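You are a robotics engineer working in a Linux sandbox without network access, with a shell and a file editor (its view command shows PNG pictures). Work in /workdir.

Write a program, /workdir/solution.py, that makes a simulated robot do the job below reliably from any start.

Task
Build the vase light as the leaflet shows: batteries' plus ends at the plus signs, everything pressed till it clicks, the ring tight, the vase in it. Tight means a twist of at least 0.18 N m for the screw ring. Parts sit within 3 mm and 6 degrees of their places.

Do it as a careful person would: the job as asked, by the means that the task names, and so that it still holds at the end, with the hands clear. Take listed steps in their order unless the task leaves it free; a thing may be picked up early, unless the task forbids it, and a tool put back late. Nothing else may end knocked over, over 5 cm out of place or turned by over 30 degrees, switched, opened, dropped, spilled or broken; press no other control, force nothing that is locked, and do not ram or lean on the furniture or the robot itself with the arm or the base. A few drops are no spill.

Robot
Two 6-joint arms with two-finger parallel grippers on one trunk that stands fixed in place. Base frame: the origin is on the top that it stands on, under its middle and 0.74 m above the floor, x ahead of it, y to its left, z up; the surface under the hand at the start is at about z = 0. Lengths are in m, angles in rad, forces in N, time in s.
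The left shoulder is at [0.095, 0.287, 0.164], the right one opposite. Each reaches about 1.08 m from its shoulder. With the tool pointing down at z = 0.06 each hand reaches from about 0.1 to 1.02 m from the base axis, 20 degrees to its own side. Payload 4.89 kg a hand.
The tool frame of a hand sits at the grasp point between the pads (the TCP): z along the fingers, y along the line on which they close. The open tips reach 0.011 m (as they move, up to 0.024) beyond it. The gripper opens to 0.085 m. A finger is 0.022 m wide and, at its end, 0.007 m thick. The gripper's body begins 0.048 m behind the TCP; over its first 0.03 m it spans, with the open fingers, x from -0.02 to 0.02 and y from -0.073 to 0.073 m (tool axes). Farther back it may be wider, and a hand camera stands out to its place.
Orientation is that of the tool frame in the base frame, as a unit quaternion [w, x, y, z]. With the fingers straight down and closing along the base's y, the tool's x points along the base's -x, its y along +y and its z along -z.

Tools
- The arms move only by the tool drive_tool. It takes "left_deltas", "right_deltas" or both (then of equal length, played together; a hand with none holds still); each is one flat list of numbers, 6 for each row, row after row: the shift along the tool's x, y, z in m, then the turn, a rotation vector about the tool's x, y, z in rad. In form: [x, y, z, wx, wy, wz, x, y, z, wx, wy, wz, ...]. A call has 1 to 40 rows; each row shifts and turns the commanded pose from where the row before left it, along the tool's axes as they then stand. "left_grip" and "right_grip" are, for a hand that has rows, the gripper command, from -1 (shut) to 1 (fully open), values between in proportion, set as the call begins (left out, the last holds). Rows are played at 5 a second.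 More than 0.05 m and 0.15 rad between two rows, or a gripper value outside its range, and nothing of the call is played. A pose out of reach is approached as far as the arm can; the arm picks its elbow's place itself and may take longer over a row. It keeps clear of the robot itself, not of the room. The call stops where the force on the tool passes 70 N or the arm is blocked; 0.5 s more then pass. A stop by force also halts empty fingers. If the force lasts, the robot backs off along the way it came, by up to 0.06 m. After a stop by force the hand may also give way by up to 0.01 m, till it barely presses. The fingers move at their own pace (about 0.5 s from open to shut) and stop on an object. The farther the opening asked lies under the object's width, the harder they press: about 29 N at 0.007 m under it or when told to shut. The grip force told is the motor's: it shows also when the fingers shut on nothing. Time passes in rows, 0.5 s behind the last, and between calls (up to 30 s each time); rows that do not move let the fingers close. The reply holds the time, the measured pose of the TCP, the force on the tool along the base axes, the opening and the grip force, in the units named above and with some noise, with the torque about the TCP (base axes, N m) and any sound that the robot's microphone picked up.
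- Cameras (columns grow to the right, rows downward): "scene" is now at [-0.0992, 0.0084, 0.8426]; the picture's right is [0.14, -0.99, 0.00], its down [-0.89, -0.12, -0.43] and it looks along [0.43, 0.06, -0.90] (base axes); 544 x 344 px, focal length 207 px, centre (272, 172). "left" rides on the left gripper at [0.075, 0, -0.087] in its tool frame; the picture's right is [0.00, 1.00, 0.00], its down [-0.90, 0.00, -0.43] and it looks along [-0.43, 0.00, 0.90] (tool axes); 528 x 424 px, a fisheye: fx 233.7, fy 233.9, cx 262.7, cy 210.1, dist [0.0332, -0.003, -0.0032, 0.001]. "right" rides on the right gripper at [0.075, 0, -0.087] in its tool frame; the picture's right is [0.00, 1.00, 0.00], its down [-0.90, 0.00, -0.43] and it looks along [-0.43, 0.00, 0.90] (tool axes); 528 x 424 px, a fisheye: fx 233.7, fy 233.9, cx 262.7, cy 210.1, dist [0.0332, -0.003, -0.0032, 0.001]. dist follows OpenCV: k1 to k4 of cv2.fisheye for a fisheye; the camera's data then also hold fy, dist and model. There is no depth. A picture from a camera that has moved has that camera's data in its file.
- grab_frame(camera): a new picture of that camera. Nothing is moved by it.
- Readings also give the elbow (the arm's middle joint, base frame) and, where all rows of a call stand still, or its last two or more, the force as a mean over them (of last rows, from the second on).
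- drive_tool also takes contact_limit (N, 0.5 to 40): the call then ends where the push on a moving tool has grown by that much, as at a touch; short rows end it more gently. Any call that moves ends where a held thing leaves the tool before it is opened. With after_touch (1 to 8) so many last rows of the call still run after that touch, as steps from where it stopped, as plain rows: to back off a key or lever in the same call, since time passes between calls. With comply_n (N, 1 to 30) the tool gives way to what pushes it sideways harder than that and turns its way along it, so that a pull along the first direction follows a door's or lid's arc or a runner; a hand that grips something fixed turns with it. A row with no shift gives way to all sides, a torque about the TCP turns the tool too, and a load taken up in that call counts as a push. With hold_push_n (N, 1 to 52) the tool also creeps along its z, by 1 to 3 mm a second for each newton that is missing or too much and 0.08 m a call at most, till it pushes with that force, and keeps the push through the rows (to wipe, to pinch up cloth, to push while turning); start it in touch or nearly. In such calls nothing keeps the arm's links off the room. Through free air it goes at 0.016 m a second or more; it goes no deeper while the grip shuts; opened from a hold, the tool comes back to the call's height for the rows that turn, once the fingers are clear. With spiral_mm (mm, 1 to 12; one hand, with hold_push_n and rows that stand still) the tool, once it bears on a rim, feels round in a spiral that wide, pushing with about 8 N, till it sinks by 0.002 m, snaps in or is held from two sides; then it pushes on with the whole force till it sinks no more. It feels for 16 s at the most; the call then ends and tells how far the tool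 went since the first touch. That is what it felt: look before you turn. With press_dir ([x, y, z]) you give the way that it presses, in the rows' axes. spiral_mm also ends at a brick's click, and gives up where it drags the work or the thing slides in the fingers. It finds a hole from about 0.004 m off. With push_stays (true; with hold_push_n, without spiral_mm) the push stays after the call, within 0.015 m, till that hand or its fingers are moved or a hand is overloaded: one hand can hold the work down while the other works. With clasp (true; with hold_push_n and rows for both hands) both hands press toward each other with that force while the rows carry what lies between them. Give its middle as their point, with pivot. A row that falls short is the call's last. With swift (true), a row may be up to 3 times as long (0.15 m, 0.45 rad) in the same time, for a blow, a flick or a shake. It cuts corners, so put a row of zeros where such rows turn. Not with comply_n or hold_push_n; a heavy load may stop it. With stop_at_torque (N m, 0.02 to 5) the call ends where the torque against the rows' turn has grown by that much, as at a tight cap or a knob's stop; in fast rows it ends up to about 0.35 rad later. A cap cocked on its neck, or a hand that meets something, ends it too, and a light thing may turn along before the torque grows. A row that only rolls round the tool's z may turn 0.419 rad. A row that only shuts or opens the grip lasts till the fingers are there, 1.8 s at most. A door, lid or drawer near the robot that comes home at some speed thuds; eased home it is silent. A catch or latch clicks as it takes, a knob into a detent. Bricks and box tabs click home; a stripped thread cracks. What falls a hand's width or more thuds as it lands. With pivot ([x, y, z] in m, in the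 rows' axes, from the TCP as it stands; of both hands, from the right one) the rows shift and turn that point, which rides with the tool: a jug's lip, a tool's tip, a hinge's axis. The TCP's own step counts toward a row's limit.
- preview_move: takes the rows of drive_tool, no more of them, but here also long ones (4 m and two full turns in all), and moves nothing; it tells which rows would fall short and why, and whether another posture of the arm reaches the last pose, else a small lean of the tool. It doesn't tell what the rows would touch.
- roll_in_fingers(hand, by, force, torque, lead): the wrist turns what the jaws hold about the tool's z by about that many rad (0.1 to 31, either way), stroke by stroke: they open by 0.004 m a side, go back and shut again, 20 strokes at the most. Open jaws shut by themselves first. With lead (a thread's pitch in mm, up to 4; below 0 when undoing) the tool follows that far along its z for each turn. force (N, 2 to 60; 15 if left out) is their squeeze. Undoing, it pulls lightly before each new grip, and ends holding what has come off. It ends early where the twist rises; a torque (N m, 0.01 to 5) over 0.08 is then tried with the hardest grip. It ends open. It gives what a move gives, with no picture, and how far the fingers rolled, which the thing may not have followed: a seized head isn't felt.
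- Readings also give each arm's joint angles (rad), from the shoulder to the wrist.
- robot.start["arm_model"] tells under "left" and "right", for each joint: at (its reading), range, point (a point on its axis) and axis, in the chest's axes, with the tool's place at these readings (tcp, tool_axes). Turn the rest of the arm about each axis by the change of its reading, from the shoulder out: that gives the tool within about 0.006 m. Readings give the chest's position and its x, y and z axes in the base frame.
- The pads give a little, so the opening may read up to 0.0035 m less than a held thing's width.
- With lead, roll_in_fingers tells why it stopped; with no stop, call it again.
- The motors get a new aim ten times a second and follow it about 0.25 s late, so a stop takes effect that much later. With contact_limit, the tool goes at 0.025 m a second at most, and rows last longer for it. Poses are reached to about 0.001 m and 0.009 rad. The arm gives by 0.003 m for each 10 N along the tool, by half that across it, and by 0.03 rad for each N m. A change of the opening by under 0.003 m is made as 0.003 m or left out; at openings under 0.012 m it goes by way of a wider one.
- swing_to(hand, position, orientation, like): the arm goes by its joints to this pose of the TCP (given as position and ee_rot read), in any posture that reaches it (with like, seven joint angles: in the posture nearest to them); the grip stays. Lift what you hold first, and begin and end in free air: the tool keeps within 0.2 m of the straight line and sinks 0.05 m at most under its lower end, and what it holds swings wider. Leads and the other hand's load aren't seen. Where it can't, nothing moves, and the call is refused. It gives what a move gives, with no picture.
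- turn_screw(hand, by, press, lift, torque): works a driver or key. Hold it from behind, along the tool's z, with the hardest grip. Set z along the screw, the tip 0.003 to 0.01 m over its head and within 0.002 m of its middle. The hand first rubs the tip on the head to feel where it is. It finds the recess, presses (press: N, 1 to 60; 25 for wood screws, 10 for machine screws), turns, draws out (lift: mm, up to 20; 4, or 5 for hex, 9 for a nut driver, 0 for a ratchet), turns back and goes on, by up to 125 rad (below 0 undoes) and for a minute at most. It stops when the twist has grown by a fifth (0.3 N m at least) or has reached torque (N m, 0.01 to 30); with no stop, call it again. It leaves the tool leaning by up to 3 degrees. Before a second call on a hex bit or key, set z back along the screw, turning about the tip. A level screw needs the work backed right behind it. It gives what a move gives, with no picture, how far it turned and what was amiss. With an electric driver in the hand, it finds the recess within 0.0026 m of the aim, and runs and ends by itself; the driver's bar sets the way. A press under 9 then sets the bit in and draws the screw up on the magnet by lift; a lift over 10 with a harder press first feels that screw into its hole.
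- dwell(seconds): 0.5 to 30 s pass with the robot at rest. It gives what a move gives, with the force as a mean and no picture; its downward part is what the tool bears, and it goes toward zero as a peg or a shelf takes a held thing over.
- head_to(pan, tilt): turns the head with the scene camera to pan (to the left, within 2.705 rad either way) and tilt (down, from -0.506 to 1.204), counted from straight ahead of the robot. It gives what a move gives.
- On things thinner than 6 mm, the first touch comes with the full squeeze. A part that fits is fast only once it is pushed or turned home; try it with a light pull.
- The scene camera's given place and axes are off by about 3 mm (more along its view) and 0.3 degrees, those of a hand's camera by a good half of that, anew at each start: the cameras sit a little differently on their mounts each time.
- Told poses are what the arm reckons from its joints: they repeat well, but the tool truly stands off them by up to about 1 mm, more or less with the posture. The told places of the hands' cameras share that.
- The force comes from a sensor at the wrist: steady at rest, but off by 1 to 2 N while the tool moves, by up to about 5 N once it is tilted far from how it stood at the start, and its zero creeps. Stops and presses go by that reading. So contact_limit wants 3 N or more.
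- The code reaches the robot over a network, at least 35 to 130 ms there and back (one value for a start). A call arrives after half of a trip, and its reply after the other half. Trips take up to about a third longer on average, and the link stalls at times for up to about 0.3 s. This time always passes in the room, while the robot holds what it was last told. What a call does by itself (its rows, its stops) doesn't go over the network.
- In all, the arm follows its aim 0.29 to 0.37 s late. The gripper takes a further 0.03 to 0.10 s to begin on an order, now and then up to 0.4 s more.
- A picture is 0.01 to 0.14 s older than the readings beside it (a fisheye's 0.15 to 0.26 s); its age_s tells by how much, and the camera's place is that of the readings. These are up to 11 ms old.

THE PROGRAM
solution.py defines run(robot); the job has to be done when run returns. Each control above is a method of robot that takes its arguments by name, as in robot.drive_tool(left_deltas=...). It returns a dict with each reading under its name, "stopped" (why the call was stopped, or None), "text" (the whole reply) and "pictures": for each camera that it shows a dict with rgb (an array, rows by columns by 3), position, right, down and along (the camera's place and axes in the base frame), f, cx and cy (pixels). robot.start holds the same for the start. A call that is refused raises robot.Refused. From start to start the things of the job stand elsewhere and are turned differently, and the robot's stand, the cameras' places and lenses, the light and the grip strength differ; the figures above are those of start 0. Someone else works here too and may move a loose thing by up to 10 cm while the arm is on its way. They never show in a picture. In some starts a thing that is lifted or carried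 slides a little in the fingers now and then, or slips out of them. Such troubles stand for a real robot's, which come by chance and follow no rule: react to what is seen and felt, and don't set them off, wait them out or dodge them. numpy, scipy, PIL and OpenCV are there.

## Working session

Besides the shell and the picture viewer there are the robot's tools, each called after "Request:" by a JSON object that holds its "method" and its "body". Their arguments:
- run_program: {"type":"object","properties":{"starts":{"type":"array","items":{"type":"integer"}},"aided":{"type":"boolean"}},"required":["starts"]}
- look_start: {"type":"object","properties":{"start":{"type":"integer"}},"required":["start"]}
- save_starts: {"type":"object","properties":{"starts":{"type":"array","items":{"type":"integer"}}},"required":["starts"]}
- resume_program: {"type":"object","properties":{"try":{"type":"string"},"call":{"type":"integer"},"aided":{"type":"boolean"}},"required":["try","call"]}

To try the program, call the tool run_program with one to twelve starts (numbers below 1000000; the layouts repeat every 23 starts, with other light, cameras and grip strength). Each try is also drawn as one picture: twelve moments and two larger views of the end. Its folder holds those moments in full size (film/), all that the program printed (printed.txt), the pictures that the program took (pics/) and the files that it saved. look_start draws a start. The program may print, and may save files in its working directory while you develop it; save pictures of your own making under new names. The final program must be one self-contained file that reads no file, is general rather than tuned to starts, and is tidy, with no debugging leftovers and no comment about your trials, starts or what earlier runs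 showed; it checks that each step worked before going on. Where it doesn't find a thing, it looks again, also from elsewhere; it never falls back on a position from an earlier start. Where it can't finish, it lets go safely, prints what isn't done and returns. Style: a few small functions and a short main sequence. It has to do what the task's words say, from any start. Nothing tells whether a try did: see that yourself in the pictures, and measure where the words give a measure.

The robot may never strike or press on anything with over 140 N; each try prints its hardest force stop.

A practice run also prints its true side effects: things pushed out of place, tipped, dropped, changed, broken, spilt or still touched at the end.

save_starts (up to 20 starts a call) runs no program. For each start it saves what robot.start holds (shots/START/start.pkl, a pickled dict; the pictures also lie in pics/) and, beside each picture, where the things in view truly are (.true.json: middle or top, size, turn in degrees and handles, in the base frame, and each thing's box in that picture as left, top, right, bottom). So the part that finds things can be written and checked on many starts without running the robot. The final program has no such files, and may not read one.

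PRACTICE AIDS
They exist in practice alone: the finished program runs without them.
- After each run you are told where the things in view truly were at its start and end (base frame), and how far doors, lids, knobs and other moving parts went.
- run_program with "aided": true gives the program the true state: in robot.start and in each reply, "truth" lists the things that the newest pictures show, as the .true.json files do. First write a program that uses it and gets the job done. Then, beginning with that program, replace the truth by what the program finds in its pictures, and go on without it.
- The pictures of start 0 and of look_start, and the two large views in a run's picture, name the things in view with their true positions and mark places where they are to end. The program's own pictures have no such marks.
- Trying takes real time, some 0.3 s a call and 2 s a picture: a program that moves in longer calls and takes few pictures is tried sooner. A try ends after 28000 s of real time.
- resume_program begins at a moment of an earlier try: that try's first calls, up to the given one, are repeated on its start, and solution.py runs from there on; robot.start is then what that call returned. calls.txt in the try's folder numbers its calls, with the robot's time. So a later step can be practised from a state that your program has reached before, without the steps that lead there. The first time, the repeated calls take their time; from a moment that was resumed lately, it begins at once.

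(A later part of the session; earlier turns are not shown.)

```bash
cd /workdir && cat src/d_see.py
```

```text
# ---------------------------------------------------------------------------- how things look

# The middle and the spread of each colour, as logarithms of brightness, red/green and green/blue over the table's.
COLOURS = {"wood": ((-0.1, 0.0, 0.0), (0.3, 0.035, 0.05)),
           "walnut": ((-0.6, 0.06, -0.11), (0.35, 0.05, 0.055)),
           "grey": ((-0.5, -0.17, -0.29), (0.7, 0.06, 0.08)),
           "slate": ((-0.9, -0.17, -0.31), (0.3, 0.05, 0.07)),
           "white": ((0.35, -0.15, -0.27), (0.25, 0.04, 0.06)),
           "cream": ((0.25, -0.11, -0.17), (0.18, 0.03, 0.045)),
           "yellow": ((0.34, 0.01, 0.8), (0.2, 0.06, 0.35)),
           "brass": ((-0.35, 0.12, 0.85), (0.5, 0.07, 0.32)),
           "orange": ((-0.06, 0.38, 0.5), (0.25, 0.12, 0.35)),
           "green": ((-0.3, -0.85, -0.05), (0.5, 0.25, 0.15))}


def slab(length, width, corner, *heights, at=(0, 0)):
    """Points round a rectangle with rounded corners, at each of the heights."""
    angles = (np.arange(48) + 0.5) * np.pi / 24
    ways = np.c_[np.cos(angles), np.sin(angles)]
    outline = corner * ways + np.sign(ways) * [length / 2 - corner, width / 2 - corner] + at
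    return np.vstack([np.insert(outline, 2, z, axis=1) for z in heights])


def lathe(*profile, at=(0, 0)):
    """Points on a round body, given by pairs of radius and height."""
    return np.vstack([slab(2 * radius, 2 * radius, radius, z, at=at) for radius, z in profile])


def block_solid(foot, size, corner, margin=0.0):
    return transformed(foot, slab(size[0] + margin, size[1] + margin, corner, *np.linspace(-margin, size[2], 5)))


def rod(start, end):
    """The upper half of a stretch of a battery."""
    points = transformed(pose(z=0.007, pitch=np.pi / 2), lathe((0.0069, start), (0.0069, end)))
    return points[points[:, 2] > 0.0045]


# A shape is a list of convex solids, each with its colour if it has a sure one.
SHAPES = {
    "plinth": [("walnut", slab(0.1992, 0.1096, 0.008, 0.0, 0.029)),
               ("grey", slab(0.08, 0.0537, 0, 0.029, at=BAY)),
               (None, lathe((0.0229, 0.029), (0.0229, 0.0402), at=COLLAR)),
               (None, lathe((0.0172, 0.0402), at=COLLAR))],
    "battery": [("green", rod(-0.0244, 0.0085)), ("white", rod(0.0085, 0.0228))],
    "cover": [("slate", slab(0.0854, 0.0608, 0.004, 0.0052))],
    "puck": [("white", lathe((0.0158, 0.021))), ("yellow", lathe((0.0067, 0.0228)))],
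    "cap": [("white", lathe((0.0204, 0.0), (0.0204, 0.014)))],
    "ring": [("brass", lathe((0.0272, 0.0), (0.0272, 0.0316))), (None, lathe((0.0134, 0.0225)))],
    "knob": [("cream", lathe((0.0109, 0.0), (0.0108, 0.0119), (0.0086, 0.0148)))],
    "vase": [("orange", lathe((0.019, 0.005), (0.0258, 0.025), (0.0282, 0.035), (0.0281, 0.045), (0.025, 0.06), (0.0186, 0.075)))],
}
OPEN_FINGERS = [np.vstack([slab(0.0198, 0.0068, 0, -0.0261, 0.0098, at=(0, side * 0.0453)),
                           [[0.0099, side * 0.0535, z] for z in (-0.0261, -0.0037)]]) for side in (-1, 1)]
BALL = lathe(*[(np.cos(angle), np.sin(angle)) for angle in np.linspace(-1.4, 1.4, 9)])[::3]


def gripper_solids(opening):
    return [slab(0.044, 0.2, 0, -0.06, -0.047)] + [slab(0.025, 0.15, 0, -0.05, 0.024, at=(0, side * (opening / 2 + 0.0745)))
                                                   for side in (-1, 1)]


def shapes_of(part, fitted=()):
    """The solids of a part, and those of each part fitted on it."""
    return [[transformed(place, points) for _, points in SHAPES[each.kind]]
            for each, place in [(part, pose())] + [(other, pose(*other.seat)) for other in fitted if other.kind != "battery"]]


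@cache
def marks_of(part):
    """For each of a part's colours, points that show it from above; the last ones lie on the table round it."""
    solids = SHAPES[part.kind]
    height = solids[0][1][:, 2].max()
    margin = 0.004 + 0.35 * height
    spots = RANDOM.uniform(-1, 1, (30000, 2)) * (np.array(part.size[:2]) / 2 + 2 * margin)
    inside = np.array([-(np.insert(spots, 2, 1, axis=1) @ ConvexHull(points[:, :2]).equations.T).max(1) for _, points in solids])
    marks = [(colour, spots[(inside[k] > 0.002) & (inside[k + 1:] < -0.003).all(0)], np.percentile(points[:, 2], 75))
             for k, (colour, points) in enumerate(solids) if colour]
    marks.append(("wood", spots[abs(inside.max(0) + margin) < 0.001], height / 2))
    return [(colour, np.insert(chosen[:40], 2, z, axis=1)) for colour, chosen, z in marks]


# ---------------------------------------------------------------------------- pictures

CELL = 0.005
TABLE_GRID = np.stack(np.meshgrid(np.arange(-0.5, 1.1, CELL), np.arange(-1.0, 1.3, CELL), [0.0], indexing="ij"), -1)[:, :, 0]


def blurred(image, sigma):
    return cv2.GaussianBlur(image.astype(np.float32), (0, 0), sigma)


def told_camera(shot):
    return frame(shot["position"], Rotation.from_matrix(np.array([shot[k] for k in ("right", "down", "along")]).T).as_matrix())


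class Picture:
    """One picture, with the camera's pose and a mask of the pixels that none of the screening solids covers."""

    def __init__(self, shot, camera, screens=()):
        self.shot, self.camera = shot, camera
        self.rgb = blurred(shot["rgb"], 0.7)
        rows, columns = np.indices(self.rgb.shape[:2])
        self.open = np.float32(np.hypot(columns - shot["cx"], rows - shot["cy"]) < (255 if "dist" in shot else np.inf))
        for points in screens:
            self.hide(self.open, points)

    def pixels(self, points):
        x, y, z = np.moveaxis(transformed(inv(self.camera), points), -1, 0)
        shot = self.shot
        if "dist" in shot:
            angle = np.minimum(np.arctan2(np.hypot(x, y), z), 1.7)
            scale = angle * np.polyval([*shot["dist"][::-1], 1], angle ** 2) / (np.hypot(x, y) + 1e-12)
        else:
            scale = 1 / np.maximum(z, 0.01)
        return np.stack([shot["cx"] + shot["f"] * x * scale, shot["cy"] + shot.get("fy", shot["f"]) * y * scale], -1) - 0.5

    def sample(self, image, points):
        """The image's values where these points (rows by columns by 3) appear; 0 outside of it."""
        return cv2.remap(image, self.pixels(points).astype(np.float32), None, cv2.INTER_LINEAR)

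    def outline(self, points):
        """Points on a convex solid, a few pixels apart, that make its outline in this picture."""
        sights = points - self.camera[:3, 3]
        middle = (sights / norm(sights, axis=1)[:, None]).mean(0)
        flat = sights @ np.linalg.svd(middle[None])[2][1:].T / np.maximum(sights @ middle, 1e-4)[:, None]
        hull = cv2.convexHull(np.float32(flat), returnPoints=False)[:, 0]
        corners = points[np.append(hull, hull[0])]
        along = np.append(0, np.cumsum(norm(np.diff(self.pixels(corners), axis=0), axis=1)))
        stops = np.linspace(0, along[-1], int(np.clip(along[-1] / 3, 16, 300)), endpoint=False)
        return np.stack([np.interp(stops, along, axis) for axis in corners.T], -1)

    def hide(self, mask, points):
        points = points[transformed(inv(self.camera), points)[:, 2] > 0.01]
        if len(points) > 8:
            cv2.fillPoly(mask, [np.int32(np.round(self.pixels(self.outline(points)).clip(-5000, 5000)))], 0)

    @cached_property
    def shows(self):
        """For each colour, how well each pixel agrees with it; light and cast are taken from the bare table nearby."""
        red, green, blue = np.log(blurred(self.shot["rgb"], 1.0) + 4).transpose(2, 0, 1)
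        colour = np.dstack([(red + green) / 2, red - green, green - blue])
        below = self.sample(colour * self.open[..., None], TABLE_GRID[110:200, 100:380]).reshape(-1, 3)
        warm = below[(below[:, 1] > 0.03) & (below[:, 2] > 0.15)]
        local = typical = np.median(warm[warm[:, 0] > np.percentile(warm[:, 0], 70) - 0.4], axis=0)
        for spread in ([0.6, 0.1, 0.13], [0.35, 0.08, 0.11]):
            wood = (norm((colour - local) / spread, axis=2) < 1) * self.open
            small = cv2.resize(np.dstack([colour, self.open]) * wood[..., None], None, fx=0.125, fy=0.125, interpolation=cv2.INTER_AREA)
            small = blurred(small, 2.5) + 0.05 * blurred(small, 8) + 1e-4 * np.append(typical, 1)
            local = cv2.resize(small[..., :3] / small[..., 3:], wood.shape[::-1])
        return {name: np.float32(1 / (1 + (norm((colour - local - middle) / spread, axis=2) / 2) ** 6))
                for name, (middle, spread) in COLOURS.items()}

    def map_of(self, colour, height=0.0):
        return self.sample(self.shows[colour] * self.open, TABLE_GRID + height * UP)

    def likeness(self, marks, places):
        """How well the picture agrees with the marks at each of these poses, from 0 to 1; what is hidden counts half."""
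        scores = []
        for colour, points in marks:
            image = np.dstack([self.shows[colour] * self.open, self.open])
            shown, free = np.vstack([self.sample(image, transformed(some, points)).mean(1)
                                     for some in np.array_split(places, len(places) // 20000 + 1)]).T
            scores.append((shown + 0.04) / (free + 0.08))
        return np.prod(scores, 0) ** (1 / len(marks))

    def in_view(self, part, place):
        """The share of the part's marks that are open to view, if the camera looks down on it."""
        marks = transformed(place, np.vstack([points for _, points in marks_at(part, place[2, 3])]))
        return self.sample(self.open, marks[None]).mean() * (apart(place, self.camera) < self.camera[2, 3])

    def centred(self, colour, points, place, steps):
        """The pose, one of the steps away, at which the solid's outline best fences in its colour."""
        image = self.shows[colour] * self.open
        rim = transformed(inv(place), self.outline(transformed(place, points)))
        outward = 0.003 * (rim - points.mean(0)) / norm(rim - points.mean(0), axis=1)[:, None]
        inner, outer = (self.sample(image, transformed(place @ steps, ring)).mean(1) for ring in (rim - outward, rim + outward))
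        return place @ steps[np.argmax(inner - outer > (inner - outer).max() - 0.01)]

    def edges_near(self, points, free, reach):
        """For a solid's outline where it is free: rows of its point, the edge's pixel, normal and steepness."""
        ring = self.outline(points)
        at = self.pixels(ring)
        normals = (np.roll(at, 1, 0) - np.roll(at, -1, 0))[:, ::-1] * [1, -1]
        normals /= norm(normals, axis=1)[:, None] + 1e-9
        offsets = np.arange(-reach, reach + 0.1, 0.2)
        across = (at[:, None] + offsets[:, None] * normals[:, None]).T[::-1]
        profile = np.stack([map_coordinates(self.rgb[..., c], across, prefilter=False) for c in range(3)], -1)
        slope = np.gradient(profile, offsets, axis=0)
        change = np.dstack([np.cross(profile, slope) / norm(profile.mean(0) + 1, axis=1)[:, None], 0.2 * slope])
        steep = norm(np.roll(change, 1, 1) + change + np.roll(change, -1, 1), axis=2)   # hue counts, shading hardly
        best = offsets[np.argmax(steep * np.exp(-0.1 * (offsets[:, None] / reach) ** 2), 0)]
        at_foot = ring[:, 2] < points[:, 2].min() + 0.1 * np.ptp(points[:, 2]) - 1e-4   # where its shadow blurs the edge
        rows = np.c_[ring, at + best[:, None] * normals, normals, steep.max(0) * (abs(best) < reach - 0.1)]
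        return rows[~at_foot & map_coordinates(free, across, order=0).all(0)]

    def match_edges(self, shapes, place, reach):
        """The same for shapes at this pose, of which the later ones hide the earlier ones."""
        free, found = self.open.copy(), []
        for shape in reversed(shapes):
            found += [self.edges_near(transformed(place, points), free, reach) for points in shape]
            self.hide(free, transformed(place, np.vstack(shape)))
        return np.vstack(found)

    def fit(self, shapes, place, give):
        """Steps the pose, each way by about give, till the outlines lie on edges; also gives the share that then does."""
        ways = np.diag(give)[np.array(give) > 0]
        values, unit = np.zeros(len(ways)), np.eye(len(ways))
        for reach in (7, 4, 2):
            matched_at = stepped(place, values @ ways)
            edges = self.match_edges(shapes, matched_at, reach)
            is_edge = edges[:, 7] > 2

            def misses(values):
                points = transformed(stepped(place, values @ ways) @ inv(matched_at), edges[:, :3])
                return ((self.pixels(points) - edges[:, 3:5]) * edges[:, 5:7]).sum(1)

            slopes = np.array([misses(values + 0.01 * one) - misses(values) for one in unit]) / 0.01
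            for _ in range(5):
                miss = misses(values)
                weighted = slopes * is_edge / (1 + (4 * miss / reach) ** 2)
                values = values - np.linalg.solve(weighted @ slopes.T + unit, weighted @ miss + values)
        return stepped(place, values @ ways), (is_edge & (abs(misses(values)) < 1)).sum() / max(len(edges), 12)


@cache
def nudges(turn):
    """Small steps on the table, the smallest first."""
    shifts = np.linspace(-0.012, 0.012, 11)
    grid = sorted(product(shifts, shifts, np.unique(np.linspace(-turn, turn, 7))), key=lambda step: norm(np.multiply(step, [1, 1, 0.05])))
    return np.array([pose(x, y, yaw=yaw) for x, y, yaw in grid])


def candidates(spots, turns):
    return (frame(spots, np.tile(np.eye(3), (len(spots), 1, 1)))[:, None] @ turns).reshape(-1, 4, 4)


def marks_at(part, height):
    return marks_of(part)[:-1] if height > ON_PLINTH else marks_of(part)


def find_part(picture, part, guess, fitted=()):
    """How sure the picture is, from 0 to 1, that the part stands near the guess, and its pose there."""
    shapes, marks = shapes_of(part, fitted), marks_at(part, guess[2, 3])
    raised, turn = guess[2, 3] > ON_PLINTH, 0 if part.is_round else 0.12
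    finds = []
    for place in (guess.copy(), picture.centred(*SHAPES[part.kind][0], guess, nudges(turn))):
        if part.kind == "battery" and not raised:  # in its holder, or on the table
            height = picture.fit(shapes, place, [0.004, 0.004, 0.004, 0, 0, turn])[0][2, 3]
            place[2, 3] = IN_HOLDER * (height > IN_HOLDER / 2)
        place, support = picture.fit(shapes, place, [0.004, 0.004, 0.003 * raised, 0, 0, turn])
        finds.append((support * picture.likeness(marks, place[None])[0], place))
    return max(finds, key=lambda find: find[0])


def best_guess(picture, part, height, taken):
    """Where at this height under the camera, outside of the taken blocks, the part's colours show best; or None."""
    marks = marks_at(part, height)
    shown = blurred(picture.map_of(marks[0][0], height + marks[0][1][0, 2]), 0.2 * part.size[1] / CELL) > 0.25
    ground = blurred(picture.map_of("walnut" if height > ON_PLINTH else "wood", height), 0.6 * part.size[0] / CELL) > 0.2
    steeply = norm(TABLE_GRID[..., :2] - picture.camera[:2, 3], axis=2) < 0.9 * picture.camera[2, 3]
    stride = 1 if part.size[0] < 0.06 else 2
    spots = TABLE_GRID[::stride, ::stride][(shown & ground & steeply)[::stride, ::stride]] + height * UP
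    spots = spots[gap_to_blocks(np.insert(spots + 0.005 * UP, 3, 0, axis=1)[:, None], taken) > 0.003]
    if len(spots):
        tries = candidates(spots, spins(1 if part.is_round else 36))
        scores = picture.likeness(marks, tries)
        if scores.max() > 0.5:
            return tries[scores.argmax()]
    return None


def find_load(picture, part, tool, held):
    """The pose of a held part in the tool's frame, now that it may have slid down or, if it is the vase, tipped."""
    shapes = [[transformed(held, points) for points in shapes_of(part)[0]]]
    fits = [picture.fit(shapes, tool @ pose(z=z), [0.0005, 0, 0.004, 0.04 * (part == VASE), 0, 0]) for z in (0, 0.005)]
    moved, support = max(fits, key=lambda fit: fit[1])
    step = step_between(tool, moved)
    return stepped(pose(), step * (abs(step) > [1, 1, 0.0025, 0.012, 1, 1]) * (support > 0.58)) @ held


def find_table(picture):
    """The pose of the table's far left corner; x points away from the robot, y to the left."""
    wood = np.uint8(picture.map_of("wood") > 0.5)
    wood = cv2.morphologyEx(cv2.medianBlur(wood, 3), cv2.MORPH_OPEN, np.ones((9, 9), np.uint8))
    _, labels, stats, _ = cv2.connectedComponentsWithStats(wood)
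    points = TABLE_GRID[(stats[labels, cv2.CC_STAT_AREA] > 800) & (wood > 0)][::5, :2]
    yaws = np.radians(np.arange(-70, 70, 0.5))
    yaw = yaws[np.argmin([np.ptp(points @ [np.cos(yaw), np.sin(yaw)]) for yaw in yaws])]
    return pose(yaw=yaw) @ pose(*(points @ pose(yaw=yaw)[:2, :2]).max(0))


def find_leaflet(picture, table):
    """The pose of the middle of the leaflet's foot, x pointing to its back; None if it isn't seen."""
    def on_sheet(across, up):
        return transformed(LEAFLET_LEAN, np.array([[0, y, z] for y in across for z in up]))

    along = np.linspace(-0.2, 0.2, 30)
    marks = [("white", on_sheet(along, [0.01])), ("white", on_sheet([-0.203, 0.203], np.linspace(0.01, 0.2, 12))),
             ("wood", on_sheet(along, [-0.015])), ("wood", on_sheet([-0.226, 0.226], np.linspace(-0.01, 0.06, 8)))]
    at_foot = (blurred(picture.map_of("white"), 3) > 0.15) & (blurred(picture.map_of("wood"), 3) > 0.2)
    turns = np.array([frame([0, 0, 0], table[:3, :3]) @ pose(yaw=yaw) for yaw in np.linspace(-0.5, 0.5, 21)])
    tries = candidates(TABLE_GRID[::2, ::2][at_foot[::2, ::2]], turns)
    scores = picture.likeness(marks, tries)
    return tries[scores.argmax()] if scores.max() > 0.5 else None


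def find_mount(shot, told):
    """The camera's true pose in the tool's frame, from where the open fingers show; also the share of them that does."""
    picture = Picture(shot, np.eye(4))
    fingers = [transformed(inv(told), points) for points in OPEN_FINGERS]
    fits = [picture.fit([fingers], pose(0, y, z), [0.001, 0.001, 0.002, 0.002, 0.002, 0.002])
            for y, z in [(0, 0), (-0.002, 0), (0.002, 0), (0, -0.003), (0, 0.003)]]
    step, support = max(fits, key=lambda fit: fit[1])
    return told @ inv(step), support
```

```bash
cd /workdir && cat src/e_room.py src/f_arm.py
```

```text
# ---------------------------------------------------------------------------- what stands where

# How sure a picture has to be of a part in a new place; the parts that are easiest to tell come first.
SURE = {PLINTH: 0.55, VASE: 0.42, RING: 0.5, COVER: 0.6, BATTERY: 0.55, SECOND_BATTERY: 0.55, PUCK: 0.6, CAP: 0.6, KNOB: 0.58}


class Room:
    def __init__(self, robot):
        self.robot = robot
        self.arms = []
        self.table = self.leaflet = None
        self.places = {}        # the poses of the loose parts, as far as they are known
        self.last_seen = {}     # where the lost ones were
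        self.fitted = []
        self.snags = []         # blocks where a fingertip ran into something
        self.bare = np.zeros(TABLE_GRID.shape[:2], bool)
        self.holder = self.bare.copy()      # where the batteries' holder stands, which looks like wood

    def fixtures(self):
        return CAMERA_POST + [(self.leaflet @ LEAFLET_LEAN @ pose(0.05), (0.1, 0.43, 0.31), 0.0)]

    def blocks(self, without=()):
        """All that the arms have to keep clear of; leaving out the plinth also leaves out what is fitted on it."""
        walls = [(self.table @ pose(0.52, 0, -1), (1.0, 6.0, 3.0), 0.0), (self.table @ pose(0, 0.8, -1), (6.0, 1.0, 3.0), 0.0)]
        places = {part: place for part, place in self.places.items() if part not in without}
        if PLINTH in places:
            places.update({part: part.on(places[PLINTH]) for part in self.fitted})
        return self.fixtures() + walls + self.snags + [part.block(place) for part, place in places.items()]

    def is_bare(self, spot, part, margin):
        radius = np.hypot(*part.size[:2]) / 2 + margin
        nearby = norm(TABLE_GRID - spot[:3, 3], axis=2) < radius
        ball = np.array([[[*spot[:2, 3], 0.01, radius]]])
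        return nearby.any() and self.bare[nearby].mean() > 0.98 and gap_to_blocks(ball, self.blocks())[0] > 0

    def can_slide(self, way):
        """Whether the plinth stays on the bare table and off all things as it goes through these poses."""
        rim = np.array([[x, y, 0.015] for x in np.linspace(-0.1, 0.1, 9) for y in np.linspace(-0.055, 0.055, 5)])
        points = transformed(np.array([self.places[PLINTH], *way]), rim)
        gaps = gap_to_blocks(np.insert(points, 3, 0.0, axis=2), self.blocks(without=[PLINTH]))
        left_behind = np.abs(transformed(inv(self.places[PLINTH]), points[-1])[:, :2]) > [0.125, 0.08]
        cells = np.round((points[-1, left_behind.any(1), :2] - TABLE_GRID[0, 0, :2]) / CELL).astype(int)
        return gaps[1:].min() > min(gaps[0], 0.035) - 0.002 and self.bare[tuple(cells.T)].all()

    def is_in_seat(self, part):
        """Whether a loose part lies in its place on the plinth."""
        if part not in self.places or PLINTH not in self.places:
            return False
        off = step_between(part.on(self.places[PLINTH]), self.places[part])
        turn = 0 if part.is_round else np.sin(off[5]) if part == COVER else off[5]
        return norm(off[:2]) < 0.005 and abs(off[2] - part.rests / 2) < part.rests / 2 + 0.005 and abs(turn) < 0.15

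    def lost(self, part, near):
        self.places.pop(part, None)
        self.last_seen[part] = near

    def arm_solids(self, looking=None):
        balls = np.vstack([arm.spheres()[0, :HAND.start if arm is looking else None] for arm in self.arms])
        return [ball[:3] + BALL * (ball[3] + 0.004) for ball in balls]

    def map_bare_table(self, picture):
        for part, place in self.places.items():
            if part.kind == "battery" and place[2, 3] == IN_HOLDER:
                self.holder |= norm(TABLE_GRID - place[:3, 3], axis=2) < 0.05
        self.bare = (self.bare | (picture.map_of("wood") > 0.7)) & ~self.holder

    def find(self, picture, part, guess):
        return find_part(picture, part, guess, self.fitted if part == PLINTH else ())

    def find_anew(self, picture, part):
        """Like find, but anywhere on the table; for a part that was lost, also on the plinth."""
        guesses = [best_guess(picture, part, IN_HOLDER * (part.kind == "battery"), self.blocks(without=[part]))]
        if part != PLINTH and part in self.last_seen and PLINTH in self.places:
            plinth = self.places[PLINTH]
            taken = [other.block(other.on(plinth)) for other in self.fitted if other != COVER]
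            guesses += [part.on(plinth) @ pose(z=part.rests), best_guess(picture, part, 0.022 if part.kind == "battery" else 0.03, taken)]
        finds = [self.find(picture, part, guess) for guess in guesses if guess is not None]
        return max([find for find in finds if picture.in_view(part, find[1]) > 0.6], key=lambda find: find[0], default=(0, None))

    def notice(self, picture, wanted=None):
        """Takes the places of the loose parts from a picture; gives those that it shows."""
        loose = [part for part in SURE if part not in self.fitted + [arm.load for arm in self.arms]]
        finds = {part: self.find(picture, part, self.places[part]) for part in loose
                 if part == wanted or part in self.places and picture.in_view(part, self.places[part]) > 0.5}
        seen = [part for part, (sure, _) in finds.items() if sure > SURE[part]]
        self.places.update({part: finds[part][1] for part in seen})
        for part in loose:
            if part not in seen and (part in finds or part not in self.places):
                sure, place = self.find_anew(picture, part)
                if part in finds and sure <= finds[part][0]:
                    sure, place = finds[part]
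                if sure > SURE[part] * (0.6 if part in finds and apart(place, self.places[part]) < 0.12 else 1):
                    self.places[part] = place
                    seen.append(part)
        self.map_bare_table(picture)
        return seen

    def locate(self, arm, part):
        """Looks from where the hand stands; if that doesn't show the part, it counts as lost."""
        if part not in self.notice(arm.look(), part):
            self.lost(part, self.places[part])
        return part in self.places

    def look_at(self, arms, point):
        """Takes a picture from high over this point, with the hand that gets there best."""
        cameras = np.array([pose(point[0, 3] + x, point[1, 3] + y, z) for z in (0.3, 0.36)
                            for x in np.linspace(-0.1, 0.1, 5) for y in np.linspace(-0.1, 0.1, 5)])
        tools = (cameras[:, None] @ spins(12) @ TOOL_DOWN @ pose(-0.04)).reshape(-1, 4, 4)
        off = norm((tools @ pose(0.04))[:, :2, 3] - point[:2, 3], axis=1)
        merit = np.array([arm.rate(tools[:, None], self.blocks(), OPEN, arm.load) - 10 * off for arm in arms])
        if np.isfinite(merit).any():
            which, best = np.unravel_index(np.argmax(merit + RANDOM.uniform(0, 0.3, merit.shape)), merit.shape)
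            arms[which].travel([tools[best]], None if arms[which].load else OPEN)
            self.notice(arms[which].look())

    def viewpoints(self):
        return [self.leaflet @ pose(-ahead, left) for ahead, left in
                [(0.26, 0.36), (0.26, -0.08), (0.42, 0.14), (0.1, 0.2), (0.45, 0.5), (0.42, -0.25), (0.05, 0.55)]]

    def survey(self):
        """Finds the table and the leaflet with the head's camera, and then the parts in front of the leaflet."""
        pan, tilt = self.robot.start["head pan, tilt"]
        for aside in (0, 0.4, -0.4):
            if aside:
                self.robot.head_to(pan=pan + aside, tilt=tilt)
            shot = self.robot.grab_frame(camera="scene")["pictures"]["scene"]
            scene = Picture(shot, told_camera(shot), self.arm_solids())
            self.table = find_table(scene)
            self.leaflet = find_leaflet(scene, self.table)
            if self.leaflet is not None:
                break
        else:
            raise Trouble("the leaflet is nowhere to be seen")
        self.map_bare_table(scene)
        for arm in self.arms:
            arm.retreat = arm_shape(arm.hand, arm.stands()[-1:])[1][0, TRUNK]
        for point in self.viewpoints()[:2]:
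            self.look_at(self.arms, point)

    def search(self, arms, part):
        """The part's pose; if it isn't known, looks for it from one place after another."""
        points = self.viewpoints()
        if part in self.last_seen:
            near = self.last_seen[part]
            points = [near] + sorted(points + [near], key=lambda point: apart(point, near))
        for point in points:
            if part not in self.places:
                self.look_at(arms, point)
        if part not in self.places:
            raise Trouble(f"the {part.name} is nowhere to be seen")
        return self.places[part]

# ---------------------------------------------------------------------------- moving an arm

HOVER, NEAR = 0.15, 0.045  # how far behind its goal the tool stands for a first and a last look
STIFFNESS = 2700
OPEN = 0.085
OVER_CLUTTER = (pose(), (4.0, 4.0, 0.11), 0.0)
FOLDS = [(-0.1, 1.7), (-0.5, 1.9), (0.2, 1.3), (-0.15, 2.0), (0.2, 1.65)]  # lift and elbow of a waiting arm


def backed(tool, by):
    return tool @ pose(z=-by)


def approach(tools):
    """For each pose, five poses on the way down to it."""
    return tools[..., None, :, :] @ np.array([pose(z=-by) for by in np.linspace(HOVER, 0, 5)])


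class Arm:
    def __init__(self, robot, hand, room):
        self.robot, self.hand, self.room = robot, hand, room
        self.reading = robot.start
        self.aim = self.tool
        self.opening = self.read("gripper_width")
        self.other = None       # the other arm
        self.load = None        # the part in the fingers
        self.held = None        # its pose in the tool's frame
        shot = robot.start["pictures"][hand]
        self.told_mount = inv(self.tool) @ told_camera(shot)
        self.mount, self.mount_support = find_mount(shot, self.told_mount)
        self.clicked = False
        self.barred = np.full((1, 6), np.inf)   # joints that turned out not to be reachable
        self.retreat = None     # its shoulder and upper arm, turned as far out of the other's way as they go

    def read(self, name):
        return np.array(self.reading[f"{self.hand}_{name}"])

    @property
    def tool(self):
        return frame(self.read("position"), Rotation.from_quat(np.roll(self.read("ee_rot"), -1)).as_matrix())

    def spheres(self, tools=None):
        joints = joints_at(self.hand, self.aim[None] if tools is None else tools)
        return arm_shape(self.hand, joints, self.opening, self.load)[1]

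    def look(self):
        """A picture of the hand's camera, from which it also learns how the camera sits or how far the load has slid."""
        shot = self.robot.grab_frame(camera=self.hand)["pictures"][self.hand]
        if self.opening == OPEN:
            self.mount, self.mount_support = max(find_mount(shot, self.told_mount), (self.mount, self.mount_support), key=lambda find: find[1])
        screens = self.room.arm_solids(self) + [block_solid(*block) for block in self.room.fixtures()]
        screens += [transformed(self.tool, points) for points in gripper_solids(self.read("gripper_width"))]
        picture = Picture(shot, self.tool @ self.mount, screens)
        if self.load:
            self.held = find_load(picture, self.load, self.tool, self.held)
            picture.hide(picture.open, block_solid(*self.load.block(self.tool @ self.held), margin=0.005))
        return picture

    def drive(self, poses=(), opening=None, rest=0, **options):
        """Plays the poses as rows; tells whether the call was stopped on the way."""
        poses = np.array([self.aim, *poses])
        poses = np.concatenate([poses, poses[[-1] * rest]])
        if opening is not None:
            self.opening = opening
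            options[f"{self.hand}_grip"] = float(np.clip(opening / 0.0425 - 1, -1, 1))
        for first in range(0, len(poses) - 1, 40):
            leg = poses[first:first + 41]
            options[f"{self.hand}_deltas"] = step_between(leg[:-1], leg[1:]).ravel().tolist()
            self.reading = self.robot.drive_tool(**options)
            self.clicked |= any(word in self.reading["text"] for word in ("snap", "click"))
            self.aim = leg[-1]
            if "on the row's line" in self.reading["text"]:
                way = step_between(leg[0], leg[-1])[:3]
                self.aim = stepped(leg[0], np.r_[way * (step_between(leg[0], self.tool)[:3] @ way) / (way @ way), 0, 0, 0])
            elif self.reading["stopped"] or self.falls_short() or "commanded pose" in self.reading["text"]:
                self.aim = self.tool
            if self.reading["stopped"]:
                return True
        return False

    def falls_short(self):
        """Whether the tool stands farther off its aim than the force on it explains."""
        return norm(step_between(self.aim, self.tool)[:3]) > 0.005 + norm(self.read("contact_force")) / STIFFNESS

    def follow(self, poses, opening=None):
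        """A move through free air, which has to arrive with its load."""
        for _ in range(2):
            stopped = self.drive(poses, opening, rest=2)
            self.check_grip()
            short = norm(step_between(poses[-1], self.tool)[:3])
            if short < 0.003:
                return
            self.aim, poses = self.tool, line(self.tool, poses[-1])
            if stopped or short > 0.02:
                break
        self.bar(poses[-1])
        raise Trouble(f"the {self.hand} hand did not arrive")

    def bar(self, tool):
        self.barred = np.vstack([self.barred, joints_at(self.hand, tool)])

    def check_grip(self):
        part = self.load
        if part and abs(self.read("gripper_width") - self.opening) > 0.004:
            self.load = None
            self.room.lost(part, self.tool)
            raise Trouble(f"the {part.name} is not in the fingers")

    def move(self, goal, opening=None):
        self.follow(line(self.aim, goal), opening)

    def rise(self, height):
        """Goes straight up till the TCP is at least this high."""
        if self.aim[2, 3] < height - 0.001:
            self.move(pose(z=height - self.aim[2, 3]) @ self.aim)

    def settle(self, goal):
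        """Moves to the goal and takes out the last fraction of a millimetre across the tool."""
        self.move(goal)
        for _ in range(2):
            error = step_between(self.tool, goal)
            if norm(error[:2]) > 0.0004:
                self.move(self.aim @ pose(*error[:2], yaw=error[5]))

    def feel(self, depth, force=5.0, spacing=0.003):
        """Goes straight ahead by up to this depth; tells whether it met this force, and eases off."""
        stopped = self.drive(line(self.aim, backed(self.aim, -depth), spacing), contact_limit=force)
        push = -self.read("contact_force") @ self.aim[:3, 2]
        if push > 8:
            self.drive([backed(self.aim, (push - 3) / STIFFNESS)])
        return stopped or push > force / 2

    def lower(self, goal):
        """Feels its way ahead to the goal, where a touch has to be felt twice; tells whether there was one."""
        return all(self.feel(step_between(self.aim, goal)[2]) and step_between(self.tool, goal)[2] > 0.002 for _ in range(2))

    def clearance(self, joints, blocks, opening, load=None, other=None):
        """For each row of joints, the room that the arm has; below 0 where it can't stand so."""
        spheres = arm_shape(self.hand, np.nan_to_num(joints), opening, load)[1]
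        other = self.other.retreat if other is None else other
        gaps = [gap_to_blocks(spheres[:, COLUMN.stop:], blocks),
                gap_to_spheres(spheres[:, COLUMN.stop:HAND.start], other) - 0.02,
                gap_to_spheres(spheres[:, HAND], other) - 0.037,
                gap_to_spheres(spheres[:, HAND], spheres[:, TRUNK]) - 0.037]
        return np.where(((joints >= JOINT_LOW) & (joints <= JOINT_HIGH)).all(1), np.min(gaps, 0), -1.0)

    def route(self, goal, margin, other):
        """Joint waypoints to the goal that pass over the table's things and by the other spheres, or None."""
        blocks = self.room.blocks()

        def room_at(joints):
            above = gap_to_blocks(arm_shape(self.hand, np.nan_to_num(joints), self.opening, self.load)[1][:, HAND], [OVER_CLUTTER])
            return np.minimum(above, self.clearance(joints, blocks, self.opening, self.load, other))

        ends = joints_at(self.hand, np.array([self.aim, goal]))
        room_at_ends = room_at(ends)
        if gap_to_spheres(self.spheres(goal[None])[:, COLUMN.stop:], other)[0] < 0.02:
            return None

        def is_clear(joints):
            from_ends = cdist(joints * JOINT_COST, ends * JOINT_COST)
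            return room_at(joints) > np.minimum(margin, (room_at_ends - 0.003 + 0.03 * from_ends).min(1))

        vias = ends[RANDOM.integers(2, size=300)] + RANDOM.normal(size=(300, 6)) * [0.6, 0.4, 0.5, 0, 0, 0.8]
        raised = joints_at(self.hand, np.array([pose(z=z) @ tool for z in (0.06, 0.15) for tool in (self.aim, goal)]))
        vias = np.vstack([np.nan_to_num(raised), vias])
        nodes = np.vstack([ends, vias[is_clear(vias)]])
        cost = cdist(nodes * JOINT_COST, nodes * JOINT_COST) + 0.15
        for _ in range(150):
            distance, previous = dijkstra(cost, indices=1, return_predecessors=True)
            if np.isinf(distance[0]):
                break
            path = [0]
            while path[-1] != 1:
                path.append(previous[path[-1]])
            blocked = [(a, b) for a, b in zip(path, path[1:])
                       if not is_clear(np.linspace(nodes[a], nodes[b], int(cost[a, b] / 0.04))).all()]
            if not blocked:
                return nodes[path]
            for a, b in blocked:
                cost[a, b] = cost[b, a] = np.inf
        return None

    def run_route(self, waypoints, opening=None):
        poses = []
        for a, b in zip(waypoints, waypoints[1:]):
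            tools = arm_shape(self.hand, np.linspace(a, b, 400))[0]
            steps = step_between(tools[:-1], tools[1:])
            rows = np.cumsum(np.maximum(norm(steps[:, :3], axis=1) / 0.043, norm(steps[:, 3:], axis=1) / 0.13))
            count = int(rows[-1]) + 1
            poses += [*tools[1 + np.searchsorted(rows, rows[-1] * np.arange(1, count) / count)], tools[-1], tools[-1]]
        self.follow(poses[:-1], opening)

    def stands(self):
        """Rows of joints at which this arm can wait, from turned inward to as far outward as it gets."""
        stands, here = [], joints_at(self.hand, self.aim)
        for heading in np.linspace(-0.8, 2.8, 19) * SIDE[self.hand]:
            folds = np.array([[heading, lift, elbow, 0, 0, here[5]] for lift, elbow in FOLDS])
            free = self.clearance(folds, self.room.blocks(), self.opening, self.load, self.other.spheres()[0, COLUMN]) > 0.012
            if not free.any() and (heading - here[0]) * SIDE[self.hand] > 0:
                break
            stands += list(folds[free])
        return np.array(stands or [here])

    def stand_aside(self, spheres, wanted=0.06):
        """Takes this arm away from the spheres, if it is nearer than wanted; tells whether it is clear of them."""
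        gap = gap_to_spheres(self.spheres(), spheres)[0]
        if gap < wanted:
            stands, other = self.stands(), self.other.spheres()[0]
            tools, shapes = arm_shape(self.hand, stands, self.opening, self.load)
            away = gap_to_spheres(shapes[:, COLUMN.stop:], spheres)
            merit = np.minimum(away, wanted + 0.08) - 0.02 * norm((stands - joints_at(self.hand, self.aim)) * JOINT_COST, axis=1)
            merit += np.minimum(self.clearance(stands, self.room.blocks(), self.opening, self.load, other), 0.05)
            routes = (self.route(tools[i], 0.008, other) for i in np.argsort(-merit)[:5] if away[i] > gap + 0.01)
            waypoints = next((route for route in routes if route is not None), None)
            if waypoints is not None:
                self.run_route(waypoints)
        return gap_to_spheres(self.spheres()[:, COLUMN.stop:], spheres)[0] > 0.025

    def travel(self, tools, opening=None):
        """Goes to the first of these poses, with the other arm out of the way of them all."""
        needed = joints_at(self.hand, np.array(tools))
        for margin in (0.02, 0.01, 0.005, 0.002):
            spheres = arm_shape(self.hand, needed, self.opening, self.load)[1][:, COLUMN.stop:].reshape(-1, 4)
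            if not self.other.stand_aside(spheres):
                self.stand_aside(self.other.spheres()[0], 0.25)
                self.other.stand_aside(spheres)
            waypoints = self.route(tools[0], margin, self.other.spheres()[0])
            if waypoints is not None:
                return self.run_route(waypoints, opening)
            waypoints = self.route(tools[0], margin, self.other.retreat)
            if waypoints is not None:
                needed = np.vstack([needed, *np.linspace(waypoints[:-1], waypoints[1:], 8)])
        self.bar(tools[0])
        raise Trouble(f"the {self.hand} arm finds no free way")

    def rate(self, ways, blocks, opening, load=None):
        """How well each of these series of poses suits this arm; -inf if not at all."""
        joints = joints_at(self.hand, ways.reshape(-1, 4, 4))
        room = self.clearance(joints, blocks, opening, load)
        room[cdist(np.nan_to_num(joints), self.barred).min(1) < 0.15] = -1
        room = room.reshape(len(ways), -1).min(1)
        joints = np.nan_to_num(joints.reshape(len(ways), -1, 6)[:, 0])
        way = norm((joints - joints_at(self.hand, self.aim)) * JOINT_COST, axis=1)
        stretch = np.maximum(1.0 - joints[:, 2], 0)
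        return np.where(room > 0.002, np.minimum(room, 0.03) / 0.01 - way - 2 * stretch, -np.inf)
```

```bash
cd /workdir && cat src/g_job.py
```

```text
# ---------------------------------------------------------------------------- choosing grips and places

def best_of(merit):
    """The index of the best merit, or of one nearly as good, so that a second try differs from the first."""
    return np.unravel_index(np.argmax(merit + RANDOM.uniform(0, 0.5, merit.shape)), merit.shape)


def grips(part, lean=0.0, across=False):
    """Poses of the TCP in the part's frame; across also gives those over the handle's length."""
    count = 24 if part.handle[0] == part.handle[1] else 4 if across else 2
    return pose(*part.grip_at) @ spins(count) @ pose(z=-0.016, pitch=lean) @ pose(z=0.016) @ TOOL_DOWN


def rate_picks(arm, part, place, tools):
    blocks = arm.room.blocks(without=[part, PLINTH] if place[2, 3] > ON_PLINTH else [part])
    return arm.rate(approach(place @ tools), blocks, max(part.opening_for(tool) for tool in tools))


def rate_seats(arm, part, plinth, tools):
    beside = [other.block(other.on(plinth)) for other in STEPS[STEPS.index(COVER):STEPS.index(part)] if other.seat[:2] != part.seat[:2]]
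    merit = arm.rate(approach(part.on(plinth) @ tools), arm.room.blocks(without=[PLINTH, part]) + beside, part.width_in(tools[0]) + 0.012)
    return np.min([np.roll(merit, k) for k in range(6)], 0) if part == RING and len(tools) > 1 else merit  # room to turn it


def can_seat(arms, part, plinth):
    return any(np.isfinite(rate_seats(arm, part, plinth, grips(part))).any() for arm in arms)


def direct_grip(arms, part, place, plinth):
    """The arm and the grip that can both take the part from this place and seat it, or None."""
    seats = np.array([rate_seats(arm, part, plinth, grips(part)) for arm in arms])
    merit = np.array([rate_picks(arm, part, place, grips(part)) for arm in arms])
    merit += seats if part.kind == "battery" else seats.max(1, keepdims=True)
    which, grip = best_of(merit)
    return (arms[which], grips(part)[grip]) if np.isfinite(merit).any() else None


def any_grip(arms, part, place):
    """The arm and the most upright grip that can take the part from this place."""
    for lean in (0, 0.2, 0.35, 0.5):
        tools = np.concatenate([grips(part, lean, across=True), grips(part, -lean, across=True)])
        merit = np.array([rate_picks(arm, part, place, tools) for arm in arms])
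        if np.isfinite(merit).any():
            which, grip = best_of(merit)
            return arms[which], tools[grip]
    raise Trouble(f"no hand gets at the {part.name}")


def free_spot(arm, suits=lambda spot: True):
    """A bare place on the table, near the hand, where it can set its load down and that suits."""
    part = arm.load
    spots = [pose(*(arm.aim[:2, 3] + RANDOM.normal(0, 0.25, 2)), 0, RANDOM.uniform(-np.pi, np.pi)) for _ in range(2000)]
    for spot in sorted(spots, key=lambda spot: apart(spot, arm.aim)):
        if arm.room.is_bare(spot, part, 0.04) and rate_picks(arm, part, spot, inv(arm.held)[None])[0] > -2 and suits(spot):
            return spot
    raise Trouble(f"there is no free place for the {part.name}")


def plan_shift(arms):
    """An arm, a grip and a short, free slide of the plinth after which all parts can be seated."""
    room = arms[0].room
    start = room.places[PLINTH]
    batteries = [part for part, place in room.places.items() if part.kind == "battery"
                 and any(np.isfinite(rate_picks(arm, part, place, grips(part))).any() for arm in arms)]

    def suits(plinth):
        return (all(direct_grip(arms, part, room.places[part], plinth) for part in batteries)
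                and all(can_seat(arms, part, plinth) for part in STEPS if part not in room.fitted))

    slides = RANDOM.normal(0, [0.08, 0.08, 0.7], (1500, 3))
    for x, y, yaw in sorted(slides, key=lambda slide: norm(slide * [1, 1, 0.06])):
        way = line(start, start @ pose(x, y, yaw=yaw))
        if room.can_slide(way) and suits(way[-1]) and suits(start @ pose(0.7 * x, 0.7 * y, yaw=0.7 * yaw)):
            merit = np.array([np.min([rate_picks(arm, PLINTH, place, grips(PLINTH)) for place in (start, *way)], 0) for arm in arms])
            if np.isfinite(merit).any():
                which, grip = best_of(merit)
                return arms[which], grips(PLINTH)[grip], way[-1]
    raise Trouble("the plinth stands where the hands can't work on it")


# ---------------------------------------------------------------------------- taking and putting down

def lookouts(arm, goal, opening):
    """Two poses, in the goal's frame, to look at it from: where there is room, with the camera nearly over it."""
    for height in (HOVER, NEAR):
        offsets = np.array([pose(-aside, 0, -height) for aside in (0.04, 0.02, 0)])
        room = arm.clearance(joints_at(arm.hand, goal @ offsets), arm.room.blocks(), opening, arm.load)
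        yield offsets[np.argmax(room >= min(0.008, room[-1] - 0.001))]


def home_in(arm, thing, goal, merit, opening=None):
    """Comes down to just short of goal(), looking at the thing twice; False if it is gone, or merit() rules the goal out."""
    planned = goal()
    high, low = lookouts(arm, planned, opening or arm.opening)

    def is_there():
        return arm.room.locate(arm, thing) and norm(step_between(planned, goal()) * [1, 1, 1, 0.1, 0.1, 0.1]) < 0.025

    arm.travel([planned @ high, planned @ low, *approach(planned)], opening)
    if is_there() and np.isfinite(merit()).any():
        arm.move(goal() @ low)
        if is_there():
            arm.move(backed(goal(), NEAR))
            return True
        arm.move(planned @ high)
    return False


def take(arm, part, grip):
    """Grips the part; False if it is not where it was."""
    places = arm.room.places
    if not home_in(arm, part, lambda: places[part] @ grip, lambda: rate_picks(arm, part, places[part], grip[None]), part.opening_for(grip)):
        return False
    goal = places[part] @ grip
    arm.settle(backed(goal, 0.03))
    touched = arm.lower(goal)
    if step_between(arm.tool, goal)[2] > 0.003 + 0.013 * norm(goal[:2, 2]) + 0.003 * (places[part][2, 3] > ON_PLINTH):
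        arm.bar(goal)
        tips = [arm.tool @ pose(0, side * (arm.opening / 2 + 0.004), FINGERTIPS) for side in (-1, 1)]
        arm.room.snags += [(tip, (0.01, 0.002, 0.002), 0.0) for tip in tips if touched]
        raise Trouble(f"the fingers don't get down beside the {part.name}")
    arm.drive(opening=0.0, rest=1)
    arm.opening, arm.load, arm.held = part.width_in(grip), part, inv(goal) @ places.pop(part)
    arm.check_grip()
    arm.room.snags.clear()
    return True


def release(arm, rise):
    part = arm.load
    arm.room.places[part] = arm.tool @ arm.held
    arm.load = None
    arm.drive(opening=arm.opening + (0.006 if part.kind == "battery" else 0.012), rest=1)
    arm.move(backed(arm.aim, rise))


def set_down(arm, spot):
    goal = spot @ inv(arm.held)
    arm.travel(approach(goal))
    arm.move(backed(goal, 0.02))
    arm.lower(backed(goal, -0.012))
    arm.check_grip()
    arm.held = inv(arm.tool) @ frame((arm.tool @ arm.held)[:3, 3] * [1, 1, 0], spot[:3, :3])
    release(arm, HOVER)


def shift_plinth(arms):
    arm, grip, goal = plan_shift(arms)
    if take(arm, PLINTH, grip):
        arm.drive(line(arm.aim, goal @ inv(arm.held), 0.012), rest=2)
        release(arm, HOVER)
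        arm.room.locate(arm, PLINTH)


def fetch(arms, part):
    """Ends with the part in a hand that can seat it; what stands awkwardly is first moved."""
    room = arms[0].room
    for _ in range(8):
        place, plinth = room.search(arms, part), room.search(arms, PLINTH)
        plan = place[2, 3] < ON_PLINTH and direct_grip(arms, part, place, plinth)
        arm, grip = plan or any_grip(arms, part, place)
        if not plan and (part.kind == "battery" and grip[2, 2] < -0.99 and place[2, 3] == IN_HOLDER or not can_seat(arms, part, plinth)):
            shift_plinth(arms)
        elif take(arm, part, grip):
            arm.move(backed(arm.aim, HOVER))
            if plan:
                return arm
            set_down(arm, free_spot(arm, lambda spot: direct_grip(arms, part, spot, plinth)))
    raise Trouble(f"the {part.name} could not be picked up")


# ---------------------------------------------------------------------------- screwing the ring on

def roll_range(arm):
    """How far the hand can roll back and ahead where it stands."""
    angles = np.linspace(-6, 6, 121)
    joints = joints_at(arm.hand, arm.aim) - np.outer(angles, np.eye(6)[5])
    room = arm.clearance(joints, arm.room.blocks(without=[PLINTH]), arm.opening + 0.012, other=arm.other.spheres()[0])
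    blocked = angles[room < min(0.001, room[60] - 0.002)]
    return blocked[blocked < 0].max(initial=-6) + 0.1, blocked[blocked > 0].min(initial=6) - 0.1


def run_down(arm):
    """Turns the ring, which stands on its thread, stroke by stroke till it meets its stop; False if it meets none."""
    start, turned, angle = arm.aim, 0.0, 0.0
    first, last = roll_range(arm)

    def turn_to(goal, pace, press, **options):
        stroke = np.linspace(angle, goal, int(abs(goal - angle) / pace) + 2)[1:]
        sunk = np.minimum(turned + np.maximum(stroke - angle, 0), THREAD_ANGLE) * THREAD_PITCH / (2 * np.pi)
        stopped = arm.drive([start @ pose(z=z + press, yaw=a) for a, z in zip(stroke, sunk)], **options)
        return joints_at(arm.hand, start)[5] - joints_at(arm.hand, arm.aim)[5], stopped

    for _ in range(40):
        if angle > last - 0.3:
            arm.drive(opening=RING.handle[0] + 0.012, rest=1)
            angle, _ = turn_to(first, 0.4, 0)
            arm.drive(opening=0.0, rest=1)
            arm.opening = RING.handle[0]
            arm.check_grip()
        quick = THREAD_ANGLE - 1.3 - turned
        goal, pace = (min(last, angle + quick), 0.3) if quick > 0.3 else (last, 0.08)
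        now, stopped = turn_to(goal, pace, 0.0015, stop_at_torque=0.12)
        turned, angle = turned + now - angle, now
        print("ring", round(turned, 2), round(angle, 2), arm.read("moment"), arm.read("contact_force"))  # DEBUG
        if stopped and (last - angle > 0.3 or turned > THREAD_ANGLE + 4):
            return True
        if turned > THREAD_ANGLE + 6:
            break
    return False


def tighten(arm):
    """Twists the ring in small steps, bearing down on it so that the plinth stays; tells whether it is tight."""
    arm.drive([backed(arm.aim, -0.005)], rest=2)
    for _ in range(7):
        arm.drive([arm.aim @ pose(yaw=0.04)], rest=2)
        print("tighten", arm.read("moment"), arm.read("contact_force"))  # DEBUG
        if arm.read("moment")[2] > 0.32:
            break
    twist = arm.read("moment")[2]
    arm.drive([backed(arm.aim, 0.005)])
    return twist > 0.25


# ---------------------------------------------------------------------------- fitting

def over_seat(arm, part, tools, opening=None):
    """Comes to just over the part's seat, with one of the poses tools() in the part's frame; gives the pose at home."""
    room = arm.room
    for _ in range(4):
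        plinth = room.search([arm], PLINTH)
        merit = rate_seats(arm, part, plinth, tools())
        if np.isinf(merit).all():
            break
        if part == RING:    # rolled back, for a long first stroke
            merit += 3 * np.nan_to_num(joints_at(arm.hand, part.on(plinth) @ tools())[:, 5])
        best, = best_of(merit)

        def home():
            return part.on(room.places[PLINTH]) @ tools()[best]

        if home_in(arm, PLINTH, home, lambda: rate_seats(arm, part, room.places[PLINTH], tools())[best], opening):
            return home()
    raise Trouble(f"the {arm.hand} hand can't get over the place of the {part.name}")


def seat(arm):
    """Puts the load in its place and presses it in; tells whether it is home."""
    room, part = arm.room, arm.load
    turns = spins(24 if part.is_round else 2 if part == COVER else 1)
    home = over_seat(arm, part, lambda: turns @ inv(arm.held))
    arm.settle(backed(home, 0.022))
    arm.clicked = False
    touched = arm.feel(0.028, 5, 0.002)
    print(part.name, "touch", (step_between(arm.tool, home)[:3] * 1000).round(1), touched)  # DEBUG
    if touched and not arm.clicked and (part.clicks or step_between(arm.tool, home)[2] > part.rests + 0.002):
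        arm.feel(step_between(arm.tool, home)[2] + 0.012, 22 if part.clicks else 6 if part == VASE else 12, 0.0012)
        print(part.name, "pressed", (step_between(arm.tool, home)[:3] * 1000).round(1), arm.clicked)  # DEBUG
    arm.check_grip()
    high = step_between(arm.tool, home)[2]
    if not (arm.clicked or touched and -0.005 < high < part.rests + 0.004):
        raise Trouble(f"the {part.name} does not go in")
    if part.clicks and not arm.clicked and not (room.locate(arm, PLINTH) and apart(part.on(room.places[PLINTH]), home @ arm.held) < 0.004):
        raise Trouble(f"the {part.name} is not over its place")
    return finish(arm, arm.clicked or not part.clicks)


def finish(arm, is_home):
    """Lets go of a part that is in its place, after screwing it tight if it is the ring."""
    part = arm.load
    if part == RING:
        is_home = any(run_down(arm) and tighten(arm) for _ in range(2))
    release(arm, HOVER)
    return is_home


def press_home(arms, part):
    """Presses a part that lies in its place with the shut fingertips; tells whether it is home."""
    tips = pose(z=part.size[2] + FINGERTIPS - part.grip_at[2]) @ grips(part)
    arm = max(arms, key=lambda arm: rate_seats(arm, part, arm.room.places[PLINTH], tips).max())
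    home = over_seat(arm, part, lambda: tips, 0.0)
    arm.settle(backed(home, part.rests + 0.008))
    arm.clicked = False
    touched = arm.feel(part.rests + 0.023, 30, 0.0012)
    high = step_between(arm.tool, home)[2]
    print(part.name, "fingertips: ", round(high * 1000, 1), arm.clicked)  # DEBUG
    arm.move(backed(home, HOVER))
    return arm.clicked or touched and abs(high) < 0.002


def fit_once(arms, part):
    """One try at a part, from wherever it is; tells whether it is home."""
    room = arms[0].room
    for arm in arms:
        if arm.load:
            return seat(arm)
    room.search(arms, PLINTH)
    place = room.search(arms, part)
    if not room.is_in_seat(part):
        return seat(fetch(arms, part))
    if part == RING:
        arm, grip = direct_grip(arms, part, place, room.places[PLINTH]) or any_grip(arms, part, place)
        return take(arm, part, grip) and finish(arm, False)
    return not part.clicks or press_home(arms, part)


def back_off(arms):
    for arm in arms:
        if arm.aim[2, 3] < 0.13 and not arm.load and arm.read("grasp_force") > 5 and arm.read("gripper_width") > 0.003:
            arm.drive(opening=min(arm.read("gripper_width") + 0.008, OPEN), rest=1)
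        arm.rise(0.2)


def put_back(arms):
    for arm in arms:
        if arm.load and arm.load != PLINTH:
            set_down(arm, free_spot(arm))


def fit(arms, part):
    room = arms[0].room
    for attempt in range(8):
        try:
            back_off(arms)
            if attempt % 2 == 0:
                put_back(arms)
            if fit_once(arms, part):
                room.places.pop(part, None)
                room.fitted.append(part)
                return
        except Trouble as trouble:
            print(f"{part.name}: {trouble}")
    raise Trouble(f"the {part.name} is not in its place")


def run(robot):
    room = Room(robot)
    room.arms = arms = [Arm(robot, hand, room) for hand in SIDE]
    arms[0].other, arms[1].other = arms[1], arms[0]
    try:
        for arm in arms:
            arm.move(pose(z=0.1) @ arm.aim)
        room.survey()
        for part in STEPS:
            fit(arms, part)
    except Trouble as trouble:
        print("Not done:", trouble)
```

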